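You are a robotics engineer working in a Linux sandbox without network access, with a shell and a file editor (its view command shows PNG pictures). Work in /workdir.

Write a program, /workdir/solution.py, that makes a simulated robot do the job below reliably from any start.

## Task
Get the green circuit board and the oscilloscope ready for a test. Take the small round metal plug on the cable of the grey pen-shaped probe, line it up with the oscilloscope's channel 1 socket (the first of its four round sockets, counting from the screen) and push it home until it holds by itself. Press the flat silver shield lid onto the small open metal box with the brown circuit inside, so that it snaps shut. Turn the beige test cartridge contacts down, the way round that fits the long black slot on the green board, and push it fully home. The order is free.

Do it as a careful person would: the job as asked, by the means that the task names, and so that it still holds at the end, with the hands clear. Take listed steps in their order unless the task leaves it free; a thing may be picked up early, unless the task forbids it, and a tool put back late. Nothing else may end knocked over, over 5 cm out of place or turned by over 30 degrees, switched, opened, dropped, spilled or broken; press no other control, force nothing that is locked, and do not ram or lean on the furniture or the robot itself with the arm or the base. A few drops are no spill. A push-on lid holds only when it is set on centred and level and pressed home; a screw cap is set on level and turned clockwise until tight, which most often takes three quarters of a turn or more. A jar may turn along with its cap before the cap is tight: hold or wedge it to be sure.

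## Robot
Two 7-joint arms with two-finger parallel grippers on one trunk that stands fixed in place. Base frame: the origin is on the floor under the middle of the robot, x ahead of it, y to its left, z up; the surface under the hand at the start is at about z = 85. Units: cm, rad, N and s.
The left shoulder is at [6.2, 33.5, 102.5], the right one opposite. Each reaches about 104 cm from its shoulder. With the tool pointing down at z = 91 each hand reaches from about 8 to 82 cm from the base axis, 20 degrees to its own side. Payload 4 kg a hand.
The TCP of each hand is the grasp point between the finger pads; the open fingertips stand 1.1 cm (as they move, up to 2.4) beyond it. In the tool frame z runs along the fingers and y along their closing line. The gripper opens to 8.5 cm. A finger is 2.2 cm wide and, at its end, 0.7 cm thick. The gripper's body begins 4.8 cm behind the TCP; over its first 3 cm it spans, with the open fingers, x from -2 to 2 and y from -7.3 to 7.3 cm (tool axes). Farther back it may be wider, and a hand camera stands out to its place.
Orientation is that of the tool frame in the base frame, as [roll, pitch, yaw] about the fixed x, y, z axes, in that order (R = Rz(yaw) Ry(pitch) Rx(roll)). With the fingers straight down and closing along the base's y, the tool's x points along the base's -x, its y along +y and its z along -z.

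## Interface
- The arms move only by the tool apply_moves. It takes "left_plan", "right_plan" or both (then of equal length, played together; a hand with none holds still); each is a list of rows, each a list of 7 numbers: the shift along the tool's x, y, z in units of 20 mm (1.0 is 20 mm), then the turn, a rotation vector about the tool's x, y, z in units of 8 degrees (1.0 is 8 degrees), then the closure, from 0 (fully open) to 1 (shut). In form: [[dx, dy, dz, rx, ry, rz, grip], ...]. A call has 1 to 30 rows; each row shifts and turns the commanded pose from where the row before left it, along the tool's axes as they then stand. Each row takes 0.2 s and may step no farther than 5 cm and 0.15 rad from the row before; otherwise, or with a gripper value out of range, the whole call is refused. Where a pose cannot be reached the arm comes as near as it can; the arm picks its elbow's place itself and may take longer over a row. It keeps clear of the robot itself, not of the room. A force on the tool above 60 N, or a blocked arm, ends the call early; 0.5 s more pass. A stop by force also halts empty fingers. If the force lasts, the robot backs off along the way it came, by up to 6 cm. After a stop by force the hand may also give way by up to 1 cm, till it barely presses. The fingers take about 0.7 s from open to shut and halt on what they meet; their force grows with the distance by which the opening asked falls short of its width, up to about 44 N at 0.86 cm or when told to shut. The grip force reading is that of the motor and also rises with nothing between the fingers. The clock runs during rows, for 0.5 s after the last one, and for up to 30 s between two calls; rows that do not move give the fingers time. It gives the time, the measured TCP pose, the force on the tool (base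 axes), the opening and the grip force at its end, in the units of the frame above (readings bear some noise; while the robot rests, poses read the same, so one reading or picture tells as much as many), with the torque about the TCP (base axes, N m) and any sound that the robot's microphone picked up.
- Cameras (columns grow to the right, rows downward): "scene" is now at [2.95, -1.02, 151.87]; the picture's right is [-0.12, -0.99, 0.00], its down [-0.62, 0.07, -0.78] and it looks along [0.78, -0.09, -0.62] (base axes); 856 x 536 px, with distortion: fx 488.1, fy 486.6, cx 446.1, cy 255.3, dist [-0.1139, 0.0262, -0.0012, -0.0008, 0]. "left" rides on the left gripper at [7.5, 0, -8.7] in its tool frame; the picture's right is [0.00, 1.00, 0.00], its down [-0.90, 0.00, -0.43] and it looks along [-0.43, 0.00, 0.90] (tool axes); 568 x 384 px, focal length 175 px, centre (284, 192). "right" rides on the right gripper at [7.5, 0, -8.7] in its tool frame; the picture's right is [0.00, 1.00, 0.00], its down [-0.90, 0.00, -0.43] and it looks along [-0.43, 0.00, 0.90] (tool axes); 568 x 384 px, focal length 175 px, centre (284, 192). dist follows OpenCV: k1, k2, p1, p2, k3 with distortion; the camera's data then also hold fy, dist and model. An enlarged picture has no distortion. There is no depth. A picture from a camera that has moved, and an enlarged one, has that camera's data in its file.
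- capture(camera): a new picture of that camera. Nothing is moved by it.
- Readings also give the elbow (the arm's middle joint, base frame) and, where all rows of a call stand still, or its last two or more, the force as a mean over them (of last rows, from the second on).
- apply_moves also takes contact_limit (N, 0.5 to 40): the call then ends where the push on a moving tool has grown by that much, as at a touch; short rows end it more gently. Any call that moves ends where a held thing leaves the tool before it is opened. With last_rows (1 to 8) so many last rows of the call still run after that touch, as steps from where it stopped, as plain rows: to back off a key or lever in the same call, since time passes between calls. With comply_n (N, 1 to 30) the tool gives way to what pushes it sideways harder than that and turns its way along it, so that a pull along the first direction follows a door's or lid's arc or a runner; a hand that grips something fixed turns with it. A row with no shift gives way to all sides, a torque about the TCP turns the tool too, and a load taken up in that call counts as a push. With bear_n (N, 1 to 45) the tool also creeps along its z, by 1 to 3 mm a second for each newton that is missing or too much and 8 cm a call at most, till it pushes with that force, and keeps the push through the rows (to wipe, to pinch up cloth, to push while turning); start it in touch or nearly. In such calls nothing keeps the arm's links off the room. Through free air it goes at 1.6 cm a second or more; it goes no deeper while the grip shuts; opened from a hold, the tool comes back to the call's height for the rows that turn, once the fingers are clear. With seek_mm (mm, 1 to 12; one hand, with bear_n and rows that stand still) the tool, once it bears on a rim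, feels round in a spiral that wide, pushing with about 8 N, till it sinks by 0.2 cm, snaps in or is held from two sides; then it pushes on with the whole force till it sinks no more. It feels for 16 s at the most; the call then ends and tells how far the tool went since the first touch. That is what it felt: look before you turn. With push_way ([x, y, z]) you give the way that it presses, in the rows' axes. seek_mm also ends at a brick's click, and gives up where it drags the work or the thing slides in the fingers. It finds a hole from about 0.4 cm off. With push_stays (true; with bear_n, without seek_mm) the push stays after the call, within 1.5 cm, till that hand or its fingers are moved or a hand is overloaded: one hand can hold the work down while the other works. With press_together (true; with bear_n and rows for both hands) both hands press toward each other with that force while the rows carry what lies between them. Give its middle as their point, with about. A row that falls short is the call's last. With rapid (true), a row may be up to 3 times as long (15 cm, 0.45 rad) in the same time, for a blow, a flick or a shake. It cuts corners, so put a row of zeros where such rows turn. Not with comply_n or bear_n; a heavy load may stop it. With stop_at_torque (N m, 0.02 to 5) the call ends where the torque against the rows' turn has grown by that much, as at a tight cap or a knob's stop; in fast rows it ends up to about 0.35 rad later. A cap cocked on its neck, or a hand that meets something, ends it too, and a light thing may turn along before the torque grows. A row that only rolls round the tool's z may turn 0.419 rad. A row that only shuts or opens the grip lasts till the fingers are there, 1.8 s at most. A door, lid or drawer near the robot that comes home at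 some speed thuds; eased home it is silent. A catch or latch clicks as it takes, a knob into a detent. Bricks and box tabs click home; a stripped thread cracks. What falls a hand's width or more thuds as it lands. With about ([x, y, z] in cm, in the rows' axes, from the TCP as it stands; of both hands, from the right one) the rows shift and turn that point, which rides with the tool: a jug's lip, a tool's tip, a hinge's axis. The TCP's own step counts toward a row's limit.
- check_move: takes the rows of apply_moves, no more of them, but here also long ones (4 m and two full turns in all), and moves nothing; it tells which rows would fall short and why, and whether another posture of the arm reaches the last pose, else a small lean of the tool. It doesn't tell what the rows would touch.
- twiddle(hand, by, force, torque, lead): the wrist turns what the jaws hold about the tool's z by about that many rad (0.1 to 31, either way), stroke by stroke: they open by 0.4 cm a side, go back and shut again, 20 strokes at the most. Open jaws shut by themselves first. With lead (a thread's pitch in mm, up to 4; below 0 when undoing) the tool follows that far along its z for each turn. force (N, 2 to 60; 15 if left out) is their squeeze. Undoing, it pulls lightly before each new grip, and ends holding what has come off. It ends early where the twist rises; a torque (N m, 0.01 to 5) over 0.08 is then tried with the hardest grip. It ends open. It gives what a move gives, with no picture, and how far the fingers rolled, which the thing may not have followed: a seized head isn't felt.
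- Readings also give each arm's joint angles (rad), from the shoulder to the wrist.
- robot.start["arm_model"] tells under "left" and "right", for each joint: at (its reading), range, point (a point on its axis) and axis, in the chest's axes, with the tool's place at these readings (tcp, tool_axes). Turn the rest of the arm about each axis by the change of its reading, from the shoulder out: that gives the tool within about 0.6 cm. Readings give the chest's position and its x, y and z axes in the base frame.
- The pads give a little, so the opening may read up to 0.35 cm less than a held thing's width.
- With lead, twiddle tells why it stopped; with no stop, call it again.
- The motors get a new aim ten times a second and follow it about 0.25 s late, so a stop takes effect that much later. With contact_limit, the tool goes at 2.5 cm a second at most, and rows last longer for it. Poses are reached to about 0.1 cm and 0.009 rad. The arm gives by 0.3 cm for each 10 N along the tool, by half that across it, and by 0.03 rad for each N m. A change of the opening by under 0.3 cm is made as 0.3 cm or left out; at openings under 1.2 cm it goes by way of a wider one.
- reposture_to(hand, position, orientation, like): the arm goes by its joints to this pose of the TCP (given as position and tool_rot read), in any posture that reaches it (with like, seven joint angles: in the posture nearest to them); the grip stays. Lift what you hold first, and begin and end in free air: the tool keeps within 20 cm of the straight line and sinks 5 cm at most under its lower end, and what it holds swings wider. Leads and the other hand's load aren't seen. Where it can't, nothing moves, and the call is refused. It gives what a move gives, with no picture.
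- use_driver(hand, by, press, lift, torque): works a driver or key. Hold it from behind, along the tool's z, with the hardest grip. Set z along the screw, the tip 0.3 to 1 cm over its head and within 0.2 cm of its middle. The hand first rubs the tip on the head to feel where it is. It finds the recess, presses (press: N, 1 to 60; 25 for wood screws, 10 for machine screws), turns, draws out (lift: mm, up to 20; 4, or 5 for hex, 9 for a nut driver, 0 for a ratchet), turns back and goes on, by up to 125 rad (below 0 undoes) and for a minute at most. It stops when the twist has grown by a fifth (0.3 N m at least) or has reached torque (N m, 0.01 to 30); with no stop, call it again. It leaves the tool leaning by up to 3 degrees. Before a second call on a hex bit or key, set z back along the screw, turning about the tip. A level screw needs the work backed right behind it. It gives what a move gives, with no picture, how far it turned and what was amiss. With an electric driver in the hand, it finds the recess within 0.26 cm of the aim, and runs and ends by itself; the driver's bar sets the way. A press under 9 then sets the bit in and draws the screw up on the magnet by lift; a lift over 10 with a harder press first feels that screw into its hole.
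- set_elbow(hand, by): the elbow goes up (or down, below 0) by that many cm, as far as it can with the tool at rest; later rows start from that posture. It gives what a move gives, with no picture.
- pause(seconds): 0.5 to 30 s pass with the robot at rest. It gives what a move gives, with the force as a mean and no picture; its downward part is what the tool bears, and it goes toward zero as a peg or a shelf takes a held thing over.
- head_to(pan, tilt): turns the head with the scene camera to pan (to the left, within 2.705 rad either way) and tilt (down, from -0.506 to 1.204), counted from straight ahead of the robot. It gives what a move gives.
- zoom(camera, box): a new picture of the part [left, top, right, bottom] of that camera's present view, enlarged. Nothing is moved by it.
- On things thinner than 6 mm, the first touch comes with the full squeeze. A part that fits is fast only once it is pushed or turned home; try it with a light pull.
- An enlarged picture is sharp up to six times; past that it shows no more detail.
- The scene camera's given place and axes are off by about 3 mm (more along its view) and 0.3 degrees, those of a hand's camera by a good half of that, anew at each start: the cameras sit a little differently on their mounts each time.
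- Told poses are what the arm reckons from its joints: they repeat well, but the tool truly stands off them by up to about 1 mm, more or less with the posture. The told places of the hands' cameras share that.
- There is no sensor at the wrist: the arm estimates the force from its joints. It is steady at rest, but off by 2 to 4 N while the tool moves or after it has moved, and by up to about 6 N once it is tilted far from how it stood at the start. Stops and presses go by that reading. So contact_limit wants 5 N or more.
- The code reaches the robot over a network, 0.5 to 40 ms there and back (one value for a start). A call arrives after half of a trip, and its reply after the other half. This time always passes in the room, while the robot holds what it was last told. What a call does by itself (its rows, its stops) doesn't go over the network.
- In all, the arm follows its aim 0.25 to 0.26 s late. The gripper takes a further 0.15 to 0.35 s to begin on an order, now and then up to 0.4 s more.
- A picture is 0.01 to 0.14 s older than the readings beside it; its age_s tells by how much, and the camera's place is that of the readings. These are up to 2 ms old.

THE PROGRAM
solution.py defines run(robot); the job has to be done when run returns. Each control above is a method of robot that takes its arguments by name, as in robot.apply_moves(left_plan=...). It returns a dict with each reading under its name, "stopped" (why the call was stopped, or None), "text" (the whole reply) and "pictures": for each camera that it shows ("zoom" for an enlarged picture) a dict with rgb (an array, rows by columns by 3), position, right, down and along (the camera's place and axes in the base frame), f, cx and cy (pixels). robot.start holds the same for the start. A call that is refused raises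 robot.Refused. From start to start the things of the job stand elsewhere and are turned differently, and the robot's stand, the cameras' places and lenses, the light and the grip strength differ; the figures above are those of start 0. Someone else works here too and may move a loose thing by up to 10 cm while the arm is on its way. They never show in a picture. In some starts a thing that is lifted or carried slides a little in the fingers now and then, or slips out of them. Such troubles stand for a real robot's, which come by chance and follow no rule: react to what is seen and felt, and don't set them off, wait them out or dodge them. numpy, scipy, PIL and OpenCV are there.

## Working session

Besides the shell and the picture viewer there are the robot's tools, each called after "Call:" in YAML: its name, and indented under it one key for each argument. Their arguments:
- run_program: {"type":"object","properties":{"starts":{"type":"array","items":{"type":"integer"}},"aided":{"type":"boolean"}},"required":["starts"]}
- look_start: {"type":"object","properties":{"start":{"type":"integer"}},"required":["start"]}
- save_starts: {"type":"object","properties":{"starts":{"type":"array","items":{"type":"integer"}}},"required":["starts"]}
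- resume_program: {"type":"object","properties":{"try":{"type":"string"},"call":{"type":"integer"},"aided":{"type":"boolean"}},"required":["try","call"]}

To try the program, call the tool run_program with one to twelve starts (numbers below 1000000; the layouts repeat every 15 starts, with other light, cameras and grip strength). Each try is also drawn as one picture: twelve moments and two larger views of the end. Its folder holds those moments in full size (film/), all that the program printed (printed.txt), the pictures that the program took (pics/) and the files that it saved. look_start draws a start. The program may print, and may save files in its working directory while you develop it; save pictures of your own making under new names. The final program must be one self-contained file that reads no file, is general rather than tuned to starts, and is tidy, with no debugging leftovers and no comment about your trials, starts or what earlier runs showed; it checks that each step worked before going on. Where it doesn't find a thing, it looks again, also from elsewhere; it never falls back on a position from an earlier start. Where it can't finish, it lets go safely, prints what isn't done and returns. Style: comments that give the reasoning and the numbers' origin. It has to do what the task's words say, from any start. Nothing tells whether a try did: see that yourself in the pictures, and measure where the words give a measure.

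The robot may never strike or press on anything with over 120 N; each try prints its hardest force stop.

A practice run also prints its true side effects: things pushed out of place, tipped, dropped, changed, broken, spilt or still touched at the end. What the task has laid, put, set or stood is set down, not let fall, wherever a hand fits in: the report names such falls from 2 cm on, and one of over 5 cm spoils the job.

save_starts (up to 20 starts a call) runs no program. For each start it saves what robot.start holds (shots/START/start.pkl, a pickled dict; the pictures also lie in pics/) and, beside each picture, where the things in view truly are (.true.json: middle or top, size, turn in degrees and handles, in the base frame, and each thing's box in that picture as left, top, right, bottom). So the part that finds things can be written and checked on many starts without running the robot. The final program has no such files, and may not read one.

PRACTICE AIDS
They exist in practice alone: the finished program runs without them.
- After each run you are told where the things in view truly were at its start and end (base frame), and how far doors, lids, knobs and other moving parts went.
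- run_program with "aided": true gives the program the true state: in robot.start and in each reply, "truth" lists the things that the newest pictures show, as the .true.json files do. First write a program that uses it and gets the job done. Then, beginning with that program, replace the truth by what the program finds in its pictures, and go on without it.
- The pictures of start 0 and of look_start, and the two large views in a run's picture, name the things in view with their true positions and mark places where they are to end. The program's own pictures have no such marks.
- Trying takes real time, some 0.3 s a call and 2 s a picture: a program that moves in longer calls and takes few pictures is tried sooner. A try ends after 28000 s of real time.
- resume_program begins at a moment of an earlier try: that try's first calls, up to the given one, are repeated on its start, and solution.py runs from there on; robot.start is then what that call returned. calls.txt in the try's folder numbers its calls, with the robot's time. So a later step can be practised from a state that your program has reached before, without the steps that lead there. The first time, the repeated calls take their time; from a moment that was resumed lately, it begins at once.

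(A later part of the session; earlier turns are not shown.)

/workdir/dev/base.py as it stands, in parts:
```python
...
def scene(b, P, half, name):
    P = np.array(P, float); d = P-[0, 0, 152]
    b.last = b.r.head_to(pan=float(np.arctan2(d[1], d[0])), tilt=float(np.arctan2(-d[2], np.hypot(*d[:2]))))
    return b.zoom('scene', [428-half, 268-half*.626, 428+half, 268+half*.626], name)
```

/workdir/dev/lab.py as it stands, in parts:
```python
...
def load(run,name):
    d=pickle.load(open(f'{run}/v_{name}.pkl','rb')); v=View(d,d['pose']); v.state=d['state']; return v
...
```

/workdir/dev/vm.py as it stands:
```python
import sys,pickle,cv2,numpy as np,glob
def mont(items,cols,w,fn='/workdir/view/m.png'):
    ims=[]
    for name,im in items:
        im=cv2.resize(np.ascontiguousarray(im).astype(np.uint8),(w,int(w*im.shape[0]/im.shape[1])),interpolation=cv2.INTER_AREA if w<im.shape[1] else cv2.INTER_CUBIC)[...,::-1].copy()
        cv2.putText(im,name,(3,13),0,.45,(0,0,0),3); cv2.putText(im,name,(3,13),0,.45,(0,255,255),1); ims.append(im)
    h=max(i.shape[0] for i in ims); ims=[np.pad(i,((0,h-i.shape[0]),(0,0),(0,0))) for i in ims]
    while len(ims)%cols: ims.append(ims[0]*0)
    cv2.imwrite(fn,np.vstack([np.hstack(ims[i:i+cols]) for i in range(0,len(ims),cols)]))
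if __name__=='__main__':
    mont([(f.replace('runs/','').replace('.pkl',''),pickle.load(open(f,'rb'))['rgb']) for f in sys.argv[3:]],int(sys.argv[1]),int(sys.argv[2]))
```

```bash
cd /workdir && cat dev/dbg.py; cat dev/x1.py
```

```text
# ------------------------------------------------------------ development only
import pickle as _pk, traceback as _tb
np.set_printoptions(precision=2, suppress=True, linewidth=200)
_S = dict(n=0, rig=None, calls=0, fits=[])
def _six(p): return np.r_[place(p), turn_between(np.eye(4), p)]
def _t(): return '%5.1f' % _S['rig'].readings['time']
_call = Rig.call
def call(self, control, **a):
    _S['rig'] = self; _S['calls'] += 1
    r = _call(self, control, **a)
    extra = [l for l in r['text'].split('\n') if any(k in l for k in ('heard', 'reach', 'short', 'seek', 'sank', 'felt', 'slid'))]
    if r['stopped'] or extra: print(_t(), '  call', _S['calls'], 'STOP' if r['stopped'] else '', r['stopped'] or '', extra)
    return r
Rig.call = call
_zoom = Rig.zoom
def zoom(self, *a):
    _S['calls'] += 1
    return _zoom(self, *a)
Rig.zoom = zoom
_look = Hand.look
def look(self, point, span):
    v = _look(self, point, span); _S['n'] += 1; v.n = _S['n']; v.tcp = self.pose; v.hand = self.name; _S['fits'] = []; _S['view'] = v
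    return v
Hand.look = look
def _keep(tag, **more):
    v = _S['view']
    _pk.dump(dict(rgb=v.rgb.astype(np.uint8), f=v.f, cx=v.centre[0], cy=v.centre[1], pose=v.pose, tcp=v.tcp, hand=v.hand, fits=_S['fits'], **more), open(f'v_{v.n:02d}_{tag}.pkl', 'wb'))
_fit = fit
def fit(view, outline, guess, slack, reach=0.3, frame=None):
    p, q = _fit(view, outline, guess, slack, reach, frame); _S['fits'].append((guess, p, q)); return p, q
_locate = locate
def locate(views, part, centre, reach, passed=()):
    p = _locate(views, part, centre, reach, passed)
    s = search(views, part, place(p), (.1, .1), .1, [heading(p[:, 0])])[1] if p is not None else 0
    print(_t(), 'locate', part.name, 'head' if len(views) > 1 else f'v{views[0].n}', None if p is None else np.r_[place(p)[:2], heading(p[:, 0])], '%.2f' % s)
    if len(views) == 1: _keep('wide_' + part.name, centre=centre)
    return p
_measure = Job.measure
def measure(self, hand, part, guess):
    p = _measure(self, hand, part, guess); _keep('at_' + part.name, result=p)
    print(_t(), 'measure', part.name, f"v{_S['n']}", None if p is None else np.r_[place(p), heading(p[:, 0])], 'match', np.array([f[2] for f in _S['fits']]))
    return p
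Job.measure = measure
_cg = Job.check_grip
def check_grip(self, hand):
    old = hand.grip
    try: _cg(self, hand)
    finally:
        _keep('held_' + hand.load.name + '_' + hand.name, old=old, grip=hand.grip)
        d = hand.grip @ inv(old)
        print(_t(), 'grip', hand.name, hand.load.name, f"v{_S['n']}", 'moved(tool axes)', place(hand.grip) - place(old), turn_between(np.eye(4), d), 'match %.2f' % max(f[2] for f in _S['fits']), len(_S['fits']), 'open', hand.reading('opening'))
Job.check_grip = check_grip
_lu = Job.line_up
def line_up(self, hand, target, way):
    _S['target'] = None; _lu(self, hand, target, way); _S['target'] = (hand, target)
    print(_t(), 'lined up: call', _S['calls'], _off(hand), 'twist %.0f strain %.2f' % (hand.swing_and_yaw(hand.pose)[2], hand.strain(hand.pose)))
Job.line_up = line_up
def _off(hand):
    h, target = _S['target']; p = hand.pose @ hand.grip
    tip = {CARTRIDGE: CARD_TIP, PLUG: PLUG_TIP}.get(hand.load, np.eye(4))
    return _six(inv(target @ tip) @ p @ tip)
_pt = Hand.push_to
def push_to(self, goal, step=.2, **o):
    r = _pt(self, goal, step, **o)
    if _S.get('pressing'): print(_t(), '   push', self.name, _off(self) if self.load else place(self.pose), 'F', self.force - _S['un'], 'T', np.array(self.reading('wrist_torque')))
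    return r
Hand.push_to = push_to
_press = Job.press
def press(self, hand, way, force, unloaded):
    _S['pressing'] = True; _S['un'] = unloaded
    try: _press(self, hand, way, force, unloaded)
    finally: _S['pressing'] = False
Job.press = press
_ease = Job.ease
def ease(self, hand):
    _ease(self, hand); print(_t(), '   eased', _off(hand), 'F', hand.force - _S['un'])
    if self.rig.snapped:
        old = hand.grip
        try: self.check_grip(hand)
        except Trouble: pass
        print(_t(), '   HOME by sight', hand.load.name, _off(hand)); hand.grip = old
Job.ease = ease
_cal = Job.calibrate
def calibrate(self, hand):
    _cal(self, hand); print(_t(), 'camera', hand.name, place(hand.camera) - place(HAND_CAMERA), 'match %.2f' % _S['fits'][-1][2])
Job.calibrate = calibrate
_seize = Job.seize
def seize(self, hand, part, pose, width, opening):
    try: _seize(self, hand, part, pose, width, opening)
    finally: print(_t(), 'seize', part.name, 'call', _S['calls'], 'opening', hand.reading('opening'), 'grip', hand.reading('grip_force'), 'F', hand.force, 'off centre %.2f' % place(inv(hand.pose) @ pose)[1])
Job.seize = seize
_run = run
def run(robot):
    try: _run(robot)
    except Exception: print(_tb.format_exc())

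# probing experiment: capture range of slot and socket
def insert(self, hand, target, way, entered, home, force):
    self.line_up(hand, target, way)
    part = hand.load
    ax = (target[:3, 1], target[:3, 2])
    offs = [(0, 0)] + [(0, b) for b in (.06, -.06, .12, -.12, .2, -.2)]
    res = []
    def probe(a, b):
        o = a * ax[0] + b * ax[1]
        hand.move(shift(o - .9 * way) @ target @ inv(hand.grip), .4)
        hand.move(shift(o - .45 * way) @ target @ inv(hand.grip), .3)
        un = hand.force; a0 = hand.aim; before = _off(hand)
        hand.push_to(shift(way * 1.0) @ a0, .3)
        r = _off(hand); f = hand.force - un
        print(_t(), 'probe', part.name, (a, b), 'before', before[:3], 'after', r, 'F', f, 'left', self.left.force if part is PLUG else '')
        hand.push_to(a0, .4)
        return r[0] * (1 if part is PLUG else -1), b
    res = [probe(a, b) for a, b in offs]
    deep = max(r[0] for r in res); b = np.mean([r[1] for r in res if r[0] > deep - .06]).round(2)
    for a in ((.1, -.1, .2, -.2, .32, -.32) if part is CARTRIDGE else (.06, -.06, .12, -.12, .2, -.2)): probe(a, b)
    hand.move(shift(-1.6 * way) @ target @ inv(hand.grip), .4); self.check_grip(hand)
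    o = b * ax[1]
    _ins(self, hand, shift(o) @ target, way, entered, home, force)
_ins = Job.insert; Job.insert = insert
def run(robot):
    job = Job(robot)
    for hand in (job.left, job.right):
        job.calibrate(hand); job.park(hand)
    for step in (job.seat_cartridge, job.connect_plug):
        try: step()
        except Exception:
            print(_tb.format_exc()); job.recover()
            for hand in (job.left, job.right):
                if hand.load: job.lay_back(hand)
```

```bash
cd /workdir && ls runs | tail -12; ls runs/019_start16 | head -50; cat runs/019_start16/printed.txt | head -120; cat dev/lab.py
```

```text
018_start24
018_start26
018_start27
018_start28
018_start29
019_start0
019_start16
019_start4
020_start16
020_start17
020_start19
020_start28
calls.txt
film
film.png
pics
printed.txt
solution.py
v_03_wide_lid.pkl
v_04_at_lid.pkl
v_05_at_lid.pkl
v_06_held_lid_left.pkl
v_07_wide_box.pkl
v_08_at_box.pkl
v_09_held_lid_left.pkl
v_10_held_lid_left.pkl
v_11_wide_cartridge.pkl
v_12_at_cartridge.pkl
v_13_at_cartridge.pkl
v_14_held_cartridge_left.pkl
v_15_held_cartridge_left.pkl
v_16_held_cartridge_left.pkl
v_17_held_cartridge_right.pkl
v_18_wide_slot.pkl
v_19_at_slot.pkl
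v_20_held_cartridge_right.pkl
v_21_held_cartridge_right.pkl
v_22_wide_plug.pkl
v_23_at_plug.pkl
v_24_at_plug.pkl
v_25_held_plug_right.pkl
v_26_wide_socket.pkl
v_27_at_socket.pkl
v_28_at_socket.pkl
v_29_held_plug_right.pkl
v_30_wide_socket.pkl
v_31_wide_socket.pkl
v_32_at_socket.pkl
v_33_at_socket.pkl
v_34_held_plug_right.pkl
v_35_wide_socket.pkl
v_36_wide_socket.pkl
v_37_at_socket.pkl
v_38_at_socket.pkl
v_39_held_plug_right.pkl
v_40_wide_socket.pkl
v_41_at_socket.pkl
v_42_at_socket.pkl
v_43_held_plug_right.pkl
v_44_held_plug_right.pkl
  5.8 camera left [ 0.19  0.01 -0.25] match 1.00
 14.5 camera right [-0.17 -0.04  0.26] match 1.00
 27.0 locate lid head [72.6 38.2 90. ] 0.93
 33.4 locate lid v3 [72.4 37.7 90. ] 0.99
 33.4 measure lid v4 [72.4  37.65 85.43 90.24] match [1.  0.8]
 35.0 measure lid v5 [72.4  37.66 85.41 90.28] match [1.   0.82]
 39.9 seize lid call 30 opening 7.36 grip 29.0 F [-1.4  1.1 -1.1] off centre -0.01
 42.1 grip left lid v6 moved(tool axes) [ 0.01  0.   -0.01] [ 0.21 -0.31  0.02] match 1.00 1 open 7.36
 42.1 locate box head [  52.5   32.3 -120. ] 0.85
 45.7   call 34   ['left hand out of reach, approached as far as the arm can: row 4 (row 4: joint 4 at its end (1 is at the shoulder); short by 1.3 cm and 0.0 rad)']
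Trouble: the left hand cannot reach [ 72.  38. 104.].
 46.5   call 35   ['left hand out of reach, approached as far as the arm can: row 1 (row 1: joint 4 at its end (1 is at the shoulder); short by 1.0 cm and 0.0 rad)']
Trouble: the left hand cannot reach [ 72.  38. 104.].
 55.6 locate box v7 [  52.4   31.8 -120. ] 0.91
 55.6 measure box v8 [  52.4    31.7    87.25 -119.72] match [0.97]
 57.8 grip left lid v9 moved(tool axes) [-0.05 -0.01  0.06] [-0.52 -0.39 -0.57] match 0.87 1 open 7.36
 61.5 lined up: call 45 [ 0.04  0.02  0.37  0.01  0.26 -0.06] twist -28 strain 0.19
 62.8    push left [ 0.05 -0.02 -0.1   0.01  0.26 -0.06] F [0.2 0.9 1. ] T [-0.29 -0.42  0.15]
 64.2    push left [ 0.02 -0.04 -0.18  0.01  0.26  0.06] F [0.  1.6 6.2] T [-0.21 -0.19  0.14]
 65.5    push left [ 0.03 -0.06 -0.23 -0.1   0.14  0.17] F [-2.8  0.9 11.6] T [-0.18 -0.3   0.2 ]
 66.9   call 49   ['heard: snap']
 66.9    push left [ 0.06 -0.05 -0.36 -0.33  0.25 -0.  ] F [-3.9  1.1 17.3] T [-0.29 -0.25  0.18]
 68.2    eased [ 0.06 -0.05 -0.35 -0.33  0.25 -0.  ] F [0.7 0.3 0.9]
 68.2 grip left lid v10 moved(tool axes) [ 0.05  0.01 -0.11] [ 0.15 -0.59  0.42] match 0.92 1 open 7.36
 68.2    HOME by sight lid [ 0.05 -0.09 -0.24  0.26  0.09 -0.42]
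 71.8 locate cartridge head [88.2 49.8  0. ] 0.92
 78.1 locate cartridge v11 [87.7 49.2  0. ] 0.91
 78.1 measure cartridge v12 [87.69 49.2  85.71  0.25] match [0.92]
 79.8 measure cartridge v13 [87.7  49.19 85.68  0.26] match [1.]
 84.2 seize cartridge call 64 opening 7.2 grip 29.8 F [-1.3  0.1 -2.3] off centre 0.01
 87.0 grip left cartridge v14 moved(tool axes) [ 0.04  0.   -0.02] [-0.    0.03  0.08] match 0.94 1 open 7.2
 87.0 locate slot head [60.4  5.5  0. ] 0.85
 98.7 grip left cartridge v15 moved(tool axes) [-0.01 -0.    0.  ] [0.11 0.1  0.09] match 0.89 1 open 7.2
100.4 grip left cartridge v16 moved(tool axes) [-0.01 -0.01  0.01] [-0.13 -0.23 -0.11] match 0.90 1 open 7.2
105.9 seize cartridge call 77 opening 1.4 grip 30.5 F [-1.3  0.6  3.1] off centre 0.04
109.1 grip right cartridge v17 moved(tool axes) [ 0.13 -0.01 -0.21] [0.03 0.64 0.05] match 0.89 1 open 1.4
122.7 locate slot v18 [60.2  4.8  0. ] 0.88
122.7 measure slot v19 [60.24  4.74 87.19 -1.  ] match [1.]
124.8 grip right cartridge v20 moved(tool axes) [-0.01  0.01 -0.03] [-0.31  0.47 -0.2 ] match 0.92 1 open 1.4
128.6 lined up: call 93 [ 0.3  -0.    0.08  0.12  0.07 -0.22] twist 54 strain 0.81
129.9    push right [ 0.13  0.1   0.01  0.11 -0.06 -0.11] F [0.5 1.7 3.5] T [-0.14 -0.35  0.  ]
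131.1    push right [ 0.04  0.07  0.02  0.11 -0.06 -0.11] F [-0.1  0.8  6.6] T [-0.15 -0.27  0.01]
132.2    push right [-0.01  0.08  0.02  0.11 -0.06 -0.22] F [-1.   0.5  9.5] T [-0.2  -0.27 -0.02]
133.1    push right [-0.02  0.09 -0.01  0.1  -0.17 -0.22] F [-1.2  0.  10.7] T [-0.18 -0.24  0.  ]
134.5    eased [-0.05  0.09 -0.01  0.12  0.12  0.01] F [-0.5 -0.2  1.6]
152.9    push right [-0.24 -0.28  0.13  0.79 -0.17 -0.4 ] F [-3.1  1.2 10.3] T [0.1  0.11 0.12]
154.3    push right [-0.24 -0.28  0.1   0.78 -0.29 -0.4 ] F [-4.4  0.6 14.9] T [0.01 0.14 0.05]
155.6   call 102   ['heard: snap']
155.6    push right [-0.69 -0.29  0.12  0.56 -0.17 -0.4 ] F [-4.8  0.2 15.6] T [0.   0.06 0.14]
156.8    eased [-0.68 -0.29  0.11  0.06  0.05 -0.8 ] F [-3.4  1.7  5.8]
156.8 grip right cartridge v21 moved(tool axes) [ 0.03 -0.01 -0.01] [ 0.24 -0.55  0.11] match 0.91 1 open 1.4
156.8    HOME by sight cartridge [-0.67 -0.3   0.13 -0.03  0.3  -0.25]
159.9 locate socket head [90.7  6.4  0. ] 0.78
163.5 locate plug head [ 71.5 -53.8   2. ] 0.95
172.7 locate plug v22 [ 70.6 -54.2   2. ] 0.96
172.7 measure plug v23 [ 70.52 -54.12  85.86   0.19] match [0.86]
174.2 measure plug v24 [ 70.57 -54.13  85.79   0.02] match [0.93]
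178.4 seize plug call 117 opening 1.48 grip 30.2 F [-1.   0.3 -0.5] off centre -0.01
179.5 grip right plug v25 moved(tool axes) [-0.13  0.    0.22] [-1.9   1.14 -2.64] match 0.84 1 open 1.48
188.6 locate socket v26 [90.   5.9  0. ] 0.75
188.6 measure socket v27 [89.93  5.86 88.23 -0.1 ] match [0.95]
201.6   call 130 STOP stopped in row 10 (left hand): the force on the tool changed by as much as was asked; the commanded pose now lies on the row's line, as far along as the tool got []
202.9    push left [ 92.63   9.45 104.07] F [-1.   0.   3.5] T [-0.36 -0.5   0.15]
204.2    push left [ 92.62   9.45 104.06] F [-1.3  0.   6.5] T [-0.36 -0.5   0.16]
205.6    push left [ 92.61   9.45 104.06] F [-2.6  0.2  9.2] T [-0.38 -0.52  0.17]
206.9    push left [ 92.6    9.46 104.05] F [-3.   0.4 12. ] T [-0.4  -0.57  0.14]
208.2    push left [ 92.59   9.46 104.04] F [-3.8  0.4 14.7] T [-0.4  -0.51  0.19]
209.6    push left [ 92.58   9.46 104.04] F [-4.9  0.9 17.3] T [-0.42 -0.54  0.15]
210.9    push left [ 92.56   9.46 104.03] F [-5.6  1.2 20.1] T [-0.4  -0.58  0.15]
212.3    push left [ 92.56   9.46 104.03] F [-8.8  2.4 23.1] T [-0.39 -0.51  0.16]
214.1   call 139 STOP stopped in row 4 (left hand): the arm was blocked; the commanded pose is now the measured one []
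214.1    push left [ 92.62   9.47 104.04] F [-1.7  0.3  1.7] T [-0.4  -0.5   0.07]
215.4 measure socket v28 [89.93  5.83 88.3  -0.05] match [0.98]
216.7 grip right plug v29 moved(tool axes) [-0.11  0.01  0.21] [2.03 1.6  2.77] match 0.79 1 open 1.48
220.3 lined up: call 146 [-0.32  0.   -0.05  0.1  -0.1  -0.09] twist -26 strain 0.85
221.6    push right [ 0.05  0.01 -0.04  0.1  -0.1  -0.09] F [ 0.1  0.5 -0.5] T [ 0.11 -0.15 -0.24]
222.9    push right [ 0.1  -0.   -0.02 -0.18  0.7  -0.1 ] F [-9.5 -2.3  1.7] T [ 0.09 -0.21 -0.34]
223.9    push right [ 0.25  0.11 -0.02 -0.1   0.7  -0.02] F [-10.4  -2.8   2. ] T [ 0.02 -0.07 -0.33]
224.8    eased [ 0.24  0.12  0.03 -0.1   0.59 -0.02] F [ 0.3  0.2 -0.4]
228.2   call 151 STOP stopped in row 2 (right hand): it sank and bears again, or is held from two sides; the commanded pose is now the measured one ['stopped in row 2 (right hand): it sank and bears again, or is held from two sides; the commanded pose is now the measured one']
229.5    push right [ 1.01  0.15  0.11 -1.67  3.38 -0.93] F [-7.8 -1.4  2. ] T [ 0.01  0.11 -0.34]
230.9    push right [ 1.42  0.19  0.12 -1.63  3.15 -0.78] F [-7.4 -0.2  2.6] T [-0.03 -0.26 -0.27]
232.2    push right [ 1.82  0.24  0.18 -1.55  3.26 -0.75] F [-8.8 -0.6  2.8] T [-0.06 -0.12 -0.3 ]
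233.5    push right [ 2.18  0.27  0.21 -1.47  3.15 -0.62] F [-7.4  0.4  2.4] T [-0.03 -0.1  -0.22]
234.9   call 156   ['right hand out of reach, approached as far as the arm can: row 3 (row 3: joint 4, 5 at its end (1 is at the shoulder); short by 0.3 cm and 0.0 rad)']
234.9    push right [ 2.25  0.23  0.2  -1.39  3.21 -0.48] F [-8.8  0.6  2.6] T [-0.09 -0.07 -0.26]
236.2    push right [ 2.53  0.19  0.14 -1.26  2.87 -0.47] F [-8.3  1.   2.1] T [-0.03 -0.03 -0.1 ]
237.3   call 158   ['right hand out of reach, approached as far as the arm can: row 2 (row 2: joint 4 at its end (1 is at the shoulder); short by 0.4 cm and 0.0 rad)']
237.3    push right [ 2.58  0.18  0.15 -1.18  2.87 -0.28] F [-8.6  1.5  1.7] T [ 0.01 -0.06 -0.05]
238.6    push right [ 2.96  0.05  0.15 -0.88  2.36 -0.4 ] F [-7.2  1.2  1.8] T [ 0.15 -0.09 -0.07]
239.9   call 160   ['right hand out of reach, approached as far as the arm can: row 2 (row 2: joint 4 at its end (1 is at the shoulder); short by 0.4 cm and 0.0 rad)']
239.9    push right [ 2.96  0.05  0.15 -0.8   2.47 -0.31] F [-9.2  1.1  2. ] T [ 0.13 -0.06 -0.05]
241.2    push right [ 3.31 -0.03  0.14 -0.6   2.19  0.01] F [-8.4  1.1  1.6] T [ 0.02  0.1  -0.08]
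242.3   call 162   ['right hand out of reach, approached as far as the arm can: row 2 (row 2: joint 4 at its end (1 is at the shoulder); short by 0.4 cm and 0.0 rad)']
242.3    push right [ 3.31 -0.03  0.13 -0.52  2.25  0.09] F [-8.5  1.8  1.3] T [ 0.01  0.1  -0.07]
243.6    push right [ 3.66 -0.21  0.11 -0.47  1.79 -0.16] F [-6.8  2.   0.5] T [ 0.07  0.03 -0.21]
244.7   call 164   ['right hand out of reach, approached as far as the arm can: row 2 (row 2: joint 4, 5 at its end (1 is at the shoulder); short by 0.4 cm and 0.0 rad)']
244.7    push right [ 3.67 -0.21  0.11 -0.31  1.9   0.06] F [-8.   2.7  0.3] T [ 0.03  0.01 -0.14]
246.2    push right [ 3.97 -0.4   0.15 -0.19  1.68  0.13] F [-8.1  2.5  0.2] T [ 0.04 -0.06 -0.14]
Trouble: the plug did not go home.
255.3 locate socket v30 [93.93  5.33  8.  ] 0.86
257.3 locate socket v31 [93.93  5.23  8.  ] 0.79
257.3 measure socket v32 [93.87  5.23 88.24  7.1 ] match [0.98]
264.9   call 177 STOP stopped in row 10 (left hand): the force on the tool changed by as much as was asked; the commanded pose now lies on the row's line, as far along as the tool got []
266.2    push left [ 95.94   9.19 103.96] F [ 0.  -0.3  3.4] T [-0.41 -0.61  0.17]
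267.6    push left [ 95.93   9.19 103.95] F [-1.1  0.   6.5] T [-0.38 -0.58  0.17]
268.9    push left [ 95.92   9.19 103.94] F [-1.8  0.   8.7] T [-0.41 -0.64  0.2 ]
270.3    push left [ 95.91   9.19 103.93] F [-2.9  0.5 11.7] T [-0.4  -0.63  0.16]
271.6    push left [ 95.9    9.2  103.92] F [-3.6  0.5 14.3] T [-0.43 -0.64  0.17]
272.9    push left [ 95.89   9.2  103.92] F [-5.2  0.9 16.3] T [-0.44 -0.7   0.18]
274.3    push left [ 95.87   9.2  103.9 ] F [-5.4  0.8 19.1] T [-0.44 -0.71  0.2 ]
275.6    push left [ 95.87   9.2  103.89] F [-8.4  2.1 22. ] T [-0.4  -0.62  0.19]
277.4   call 186 STOP stopped in row 4 (left hand): the arm was blocked; the commanded pose is now the measured one []
277.4    push left [ 95.97   9.18 103.91] F [-0.5 -0.6  1.3] T [-0.36 -0.54  0.21]
278.8 measure socket v33 [93.9   5.24 88.27  7.09] match [0.98]
280.1 grip right plug v34 moved(tool axes) [-0.01 -0.02  0.02] [ 1.18 -0.78  1.08] match 0.88 1 open 1.48
283.7 lined up: call 193 [-0.26 -0.04  0.01  0.04 -0.26 -0.16] twist -17 strain 0.91
284.8    push right [ 0.1   0.02 -0.02  0.03 -0.03 -0.16] F [-2.4 -0.6 -0.3] T [ 0.09 -0.22 -0.09]
285.9    push right [ 0.1   0.03 -0.02 -0.06  0.25 -0.18] F [-9.1 -2.8  0.9] T [ 0.04 -0.11 -0.12]
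286.9    push right [ 0.31  0.03  0.03 -0.06  0.25 -0.13] F [-9.4 -3.   0.6] T [ 0.05 -0.2  -0.14]
import sys,pickle,glob,time
sys.path.insert(0,'/workdir/dev')
exec(open('/workdir/dev/p1_core.py').read())
import os
if os.path.exists('/workdir/dev/p2_vision.py'): exec(open('/workdir/dev/p2_vision.py').read())
from vm import mont
np.set_printoptions(precision=3,suppress=True,linewidth=170)
RUNS=sorted(glob.glob('/workdir/runs/01[78]_start*'),key=lambda r:int(r.split('start')[1])%15)
def load(run,name):
    d=pickle.load(open(f'{run}/v_{name}.pkl','rb')); v=View(d,d['pose']); v.state=d['state']; return v
def tcp(v,h):
    p=shift(v.state[h+'_position']); p[:3,:3]=Rotation.from_euler('xyz',v.state[h+'_tool_rot']).as_matrix(); return p
def truth(run): return pickle.load(open(f'{run}/v_truth.pkl','rb'))
def back(v,pix,point,normal):
    d=v.pose[:3,:3]@np.r_[(np.asarray(pix)+.5-v.centre)/v.f,1]; o=place(v.pose)
    return o+d*((np.asarray(point)-o)@normal)/(d@normal)
def draw(view,outline,pose,k=1,reach=.04):
    P=np.array(outline(carried(inv(pose),place(view.pose))),float); n,q,ok=trace(view,pose,P,reach)
    im=cv2.resize(view.rgb.astype(np.uint8),None,fx=k,fy=k,interpolation=cv2.INTER_CUBIC)
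    for a,b,o in zip(view.pixels(carried(pose,P[:,:3]-.6*P[:,3:6])),view.pixels(carried(pose,P[:,:3]+.6*P[:,3:6])),ok):
        cv2.line(im,tuple((((a+.5)*k-.5)*16).astype(int).tolist()),tuple((((b+.5)*k-.5)*16).astype(int).tolist()),(0,255,0) if o else (255,0,0),1,cv2.LINE_AA,4)
    return im
def six(p): return np.r_[place(p),turn_between(np.eye(4),p)]
def refine(items,model,dims,free,rounds=3,reach=.12):
    """items: list of [views,guess,slack]; joint fit of the poses and of the model's dims"""
    dims=dict(dims); ch=np.zeros((len(items),6)); mv=lambda i,c: items[i][1]@shift(c[:3])@turn(c[3:])
    for r in np.geomspace(reach,.04,rounds):
        for it in range(3):
            A=np.eye(len(free))*1e-2; B=np.zeros(len(free)); keep=[]; allr=[]
            for i,(views,g,sl) in enumerate(items):
                M=[]
                for v in views:
                    eye=carried(inv(mv(i,ch[i])),place(v.pose)); P=np.array(model(eye,**dims),float); M.append((v,eye,len(P))+trace(v,mv(i,ch[i]),P,r))
                def res(c,d,cache={}):
                    out=[]
                    for v,eye,n,nr,q,ok in M:
                        P=np.array(model(eye,**d),float)
                        if len(P)!=n: return None
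                        pts=carried(mv(i,c),P[ok,:3]); out.append(((v.pixels(pts)-q)*nr).sum(1)*v.depth(pts)/v.f)
                    return np.concatenate(out)
                r0=res(ch[i],dims); s=max(r/4,.012); w=1/(1+(r0/s)**2)**2/s**2; allr.append(r0)
                Jp=np.array([(res(ch[i]+e*1e-4,dims)-r0)/1e-4 for e in np.eye(6)]).T
                Jd=np.array([(res(ch[i],{**dims,k:dims[k]+1e-5})-r0)/1e-5 for k in free]).T.reshape(len(r0),len(free))
                pr=(.3/np.array(sl,float))**2; H=Jp.T@(Jp*w[:,None])+np.diag(pr); b=Jp.T@(w*r0)+pr*ch[i]; C=Jp.T@(Jd*w[:,None])
                A+=Jd.T@(Jd*w[:,None])-C.T@np.linalg.solve(H,C); B+=Jd.T@(w*r0)-C.T@np.linalg.solve(H,b); keep.append((H,b,C))
            dd=-np.linalg.solve(A,B) if free else np.zeros(0)
            for k,x in zip(free,dd): dims[k]+=x
            for i,(H,b,C) in enumerate(keep): ch[i]-=np.linalg.solve(H,b+C@dd)
    allr=np.concatenate(allr); print({k:round(float(x),3) for k,x in dims.items()},'med',np.median(abs(allr)).round(4),'n',len(allr))
    return dims,[mv(i,c) for i,c in enumerate(ch)]
_C={}
def cal(run,h):
    if (run,h) not in _C:
        v=load(run,'fingers_'+h); v.pose=HAND_CAMERA; p,q=fit(v,finger_edges,np.eye(4),[.3,.3,.3,.01,.01,.01],.6); p,q=fit(v,finger_edges,p,[.3,.3,.3,.01,.01,.01],.3); _C[run,h]=inv(p)@HAND_CAMERA
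    return _C[run,h]
def cview(run,name):
    h='left' if name[:3] in('lid','box','car') else 'right'; v=load(run,name); v.pose=tcp(v,h)@cal(run,h); v.tcp=tcp(v,h); return v
FLAT=[1,1,.3,.2,.2,10]
import json
def pics(r):
    out=[]
    for f in sorted(glob.glob(f'{r}/pics/*_zoom.json')):
        d=json.load(open(f)); d['rgb']=cv2.imread(f[:-4]+'png')[...,::-1]; v=View(d); v.name=os.path.basename(f)[:3]; out.append(v)
    return out
```

View /workdir/start0/pics/000_scene.png

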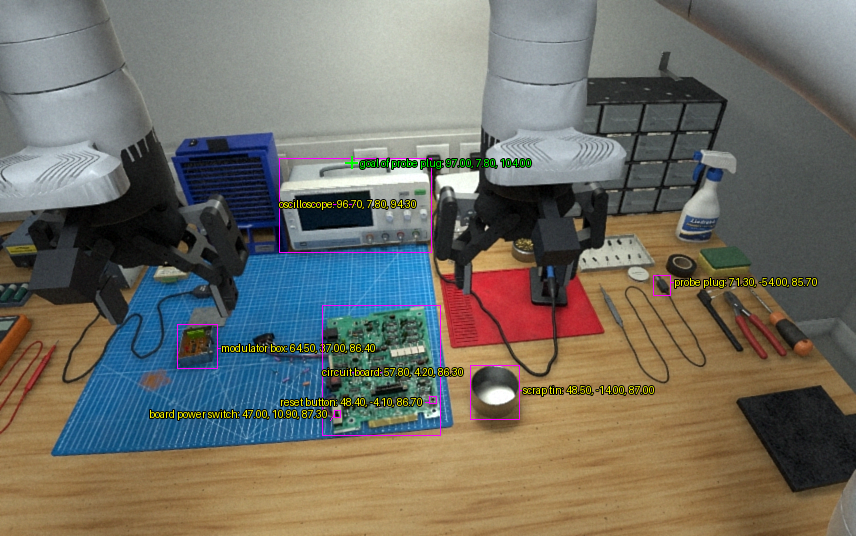

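```bash
cd /workdir && head -30 runs/019_start4/printed.txt | cut -c1-260; python3 - <<'E'
import json,glob
for s in range(15):
    f=sorted(glob.glob(f'shots/{s}/pics/*scene.true.json'))[0]
    d=json.load(open(f))
    if s==0: print(json.dumps(d)[:900])
    L=d if isinstance(d,list) else d.get('things',d)
    out=[]
    for t in (L if isinstance(L,list) else [dict(v,name=k) for k,v in L.items()]):
        if t['name'] in('modulator box','circuit board'): out.append((t['name'][:5],t.get('middle',t.get('top')),t.get('turn')))
    print(s,out)
E
```

```text
  5.8 camera left [ 0.15  0.05 -0.47] match 0.95
 14.4 camera right [0.11 0.14 0.2 ] match 1.00
 26.6 locate lid head [72.  37.4 90. ] 0.98
 32.9 locate lid v3 [72.5 37.4 90. ] 0.99
 32.9 measure lid v4 [72.54 37.39 85.69 89.94] match [1.  0.8]
 34.5 measure lid v5 [72.5  37.43 85.67 90.07] match [1.   0.82]
 39.1 seize lid call 30 opening 7.36 grip 44.3 F [ 0.2 -0.4  1.3] off centre -0.01
 41.4 grip left lid v6 moved(tool axes) [ 0.02  0.   -0.01] [-0.03 -0.02 -0.05] match 0.88 1 open 7.36
 41.4 locate box head [47.1  6.4 -2. ] 0.81
 44.8   call 34   ['left hand out of reach, approached as far as the arm can: row 4 (row 4: joint 4 at its end (1 is at the shoulder); short by 1.4 cm and 0.0 rad)']
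Trouble: the left hand cannot reach [ 73.  37. 104.].
 45.5   call 35   ['left hand out of reach, approached as far as the arm can: row 1 (row 1: joint 4 at its end (1 is at the shoulder); short by 1.1 cm and 0.0 rad)']
Trouble: the left hand cannot reach [ 72.  37. 104.].
 53.2   call 37 STOP stopped in row 12 (left hand): the held thing left the tool; the commanded pose is now the measured one ['heard: thud']
Trouble: the left hand was stopped: stopped in row 12 (left hand): the held thing left the tool; the commanded pose is now the measured one.
 69.5 locate lid head None 0.00
 78.8 locate lid head None 0.00
Trouble: the lid is nowhere to be seen.
 81.1 locate cartridge head [87.3 48.9  0. ] 0.90
 87.1 locate cartridge v7 [87.9 49.   0. ] 0.95
 87.1 measure cartridge v8 [87.87 48.84 86.09 -0.06] match [0.93]
 88.7 measure cartridge v9 [87.84 48.93 86.02 -0.  ] match [0.98]
 93.2 seize cartridge call 76 opening 7.21 grip 44.0 F [-1.3  0.6  1.1] off centre 0.01
 95.8 grip left cartridge v10 moved(tool axes) [ 0.07 -0.   -0.  ] [-0.4   0.43 -0.32] match 0.93 1 open 7.21
 95.8 locate slot head [76.4  1.5 96. ] 0.87
110.3 grip left cartridge v11 moved(tool axes) [ 0.01 -0.   -0.01] [0.08 0.53 0.03] match 0.95 1 open 7.21
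112.1 grip left cartridge v12 moved(tool axes) [-0.73  0.   -0.08] [ 0.3  -0.91  0.03] match 0.90 37 open 7.21
121.7 seize cartridge call 89 opening 1.39 grip 44.7 F [-1.2 -5.5  1.7] off centre 0.00
124.6 grip right cartridge v13 moved(tool axes) [-0.07  0.03  0.11] [-0.99 -0.05  0.18] match 0.83 37 open 1.39
141.4 locate slot v14 [77.   1.3 96. ] 0.81
{"time_s": 0.0, "things": [{"name": "probe plug", "centre": [71.3, -54.0, 85.7], "size": [1.5, 1.5, 4.4], "yaw": -90.0, "tilt": 90, "foot_top_z": [85.0, 86.5], "box": [653, 275, 670, 295]}, {"name": "oscilloscope", "centre": [96.7, 7.8, 94.3], "size": [31.2, 18.7, 13.7], "yaw": -90.0, "tilt": 90, "foot_top_z": [85.0, 103.7], "box": [279, 158, 431, 252]}, {"name": "modulator box", "centre": [64.5, 37.0, 86.4], "size": [7.1, 6.0, 2.3], "yaw": -173.0, "tilt": 0, "foot_top_z": [85.2, 87.5], "box": [177, 324, 217, 368]}, {"name": "circuit board", "centre": [57.8, 4.2, 86.3], "size": [19.9, 25.4, 2.1], "yaw": -84.0, "tilt": 0, "foot_top_z": [85.2, 87.3], "box": [322, 305, 440, 435]}, {"name": "scrap tin", "centre": [48.5, -14.0, 87.0], "size": [7.6, 7.6, 4.0], "yaw": -90.0, "tilt": 0, "foot_top_z": [85.0, 89.0], "box": [470, 365, 519, 419]}, {"name": "reset button", "centre": [48.4, -4.1, 86.7
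0 [('modul', None, None), ('circu', None, None)]
1 [('modul', None, None), ('circu', None, None)]
2 [('modul', None, None), ('circu', None, None)]
3 [('modul', None, None), ('circu', None, None)]
4 [('modul', None, None), ('circu', None, None)]
5 [('modul', None, None), ('circu', None, None)]
6 [('modul', None, None), ('circu', None, None)]
7 [('modul', None, None), ('circu', None, None)]
8 [('modul', None, None), ('circu', None, None)]
9 [('modul', None, None), ('circu', None, None)]
10 [('modul', None, None), ('circu', None, None)]
11 [('modul', None, None), ('circu', None, None)]
12 [('modul', None, None), ('circu', None, None)]
13 [('modul', None, None), ('circu', None, None)]
14 [('modul', None, None), ('circu', None, None)]
```

```bash
cd /workdir && python3 - <<'E'
import json,glob
for s in range(15):
    f=sorted(glob.glob(f'shots/{s}/pics/*scene.true.json'))[0]
    d=json.load(open(f))
    print(s,[(t['name'][:5],t['centre'][:2],t['yaw']) for t in d['things'] if t['name'] in('modulator box','circuit board')])
E
```

```text
0 [('modul', [64.5, 37.0], -173.0), ('circu', [57.8, 4.2], -84.0)]
1 [('modul', [52.3, 31.7], 60.0), ('circu', [66.7, 5.6], -90.0)]
2 [('modul', [63.5, 29.4], -178.0), ('circu', [66.7, 0.6], -90.0)]
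3 [('modul', [48.9, 9.5], 100.0), ('circu', [66.7, 5.6], -90.0)]
4 [('modul', [47.4, 6.1], 178.0), ('circu', [75.7, 7.9], 6.0)]
5 [('modul', [64.0, 28.6], 46.0), ('circu', [66.7, 0.6], -90.0)]
6 [('modul', [63.5, 26.3], 177.0), ('circu', [66.7, 5.6], -90.0)]
7 [('modul', [51.4, 37.1], -51.0), ('circu', [66.7, 5.6], -90.0)]
8 [('modul', [47.7, 23.2], 67.0), ('circu', [66.7, -4.4], -90.0)]
9 [('modul', [65.1, 37.3], -142.0), ('circu', [66.7, 5.6], -90.0)]
10 [('modul', [63.7, 36.0], 104.0), ('circu', [66.7, 10.6], -90.0)]
11 [('modul', [52.2, 29.8], 14.0), ('circu', [69.8, 8.7], -89.0)]
12 [('modul', [56.5, 33.9], -31.0), ('circu', [66.7, 5.6], -90.0)]
13 [('modul', [59.2, 32.5], -175.0), ('circu', [71.4, 6.0], 2.0)]
14 [('modul', [60.0, 27.6], -25.0), ('circu', [69.1, 4.2], -86.0)]
```

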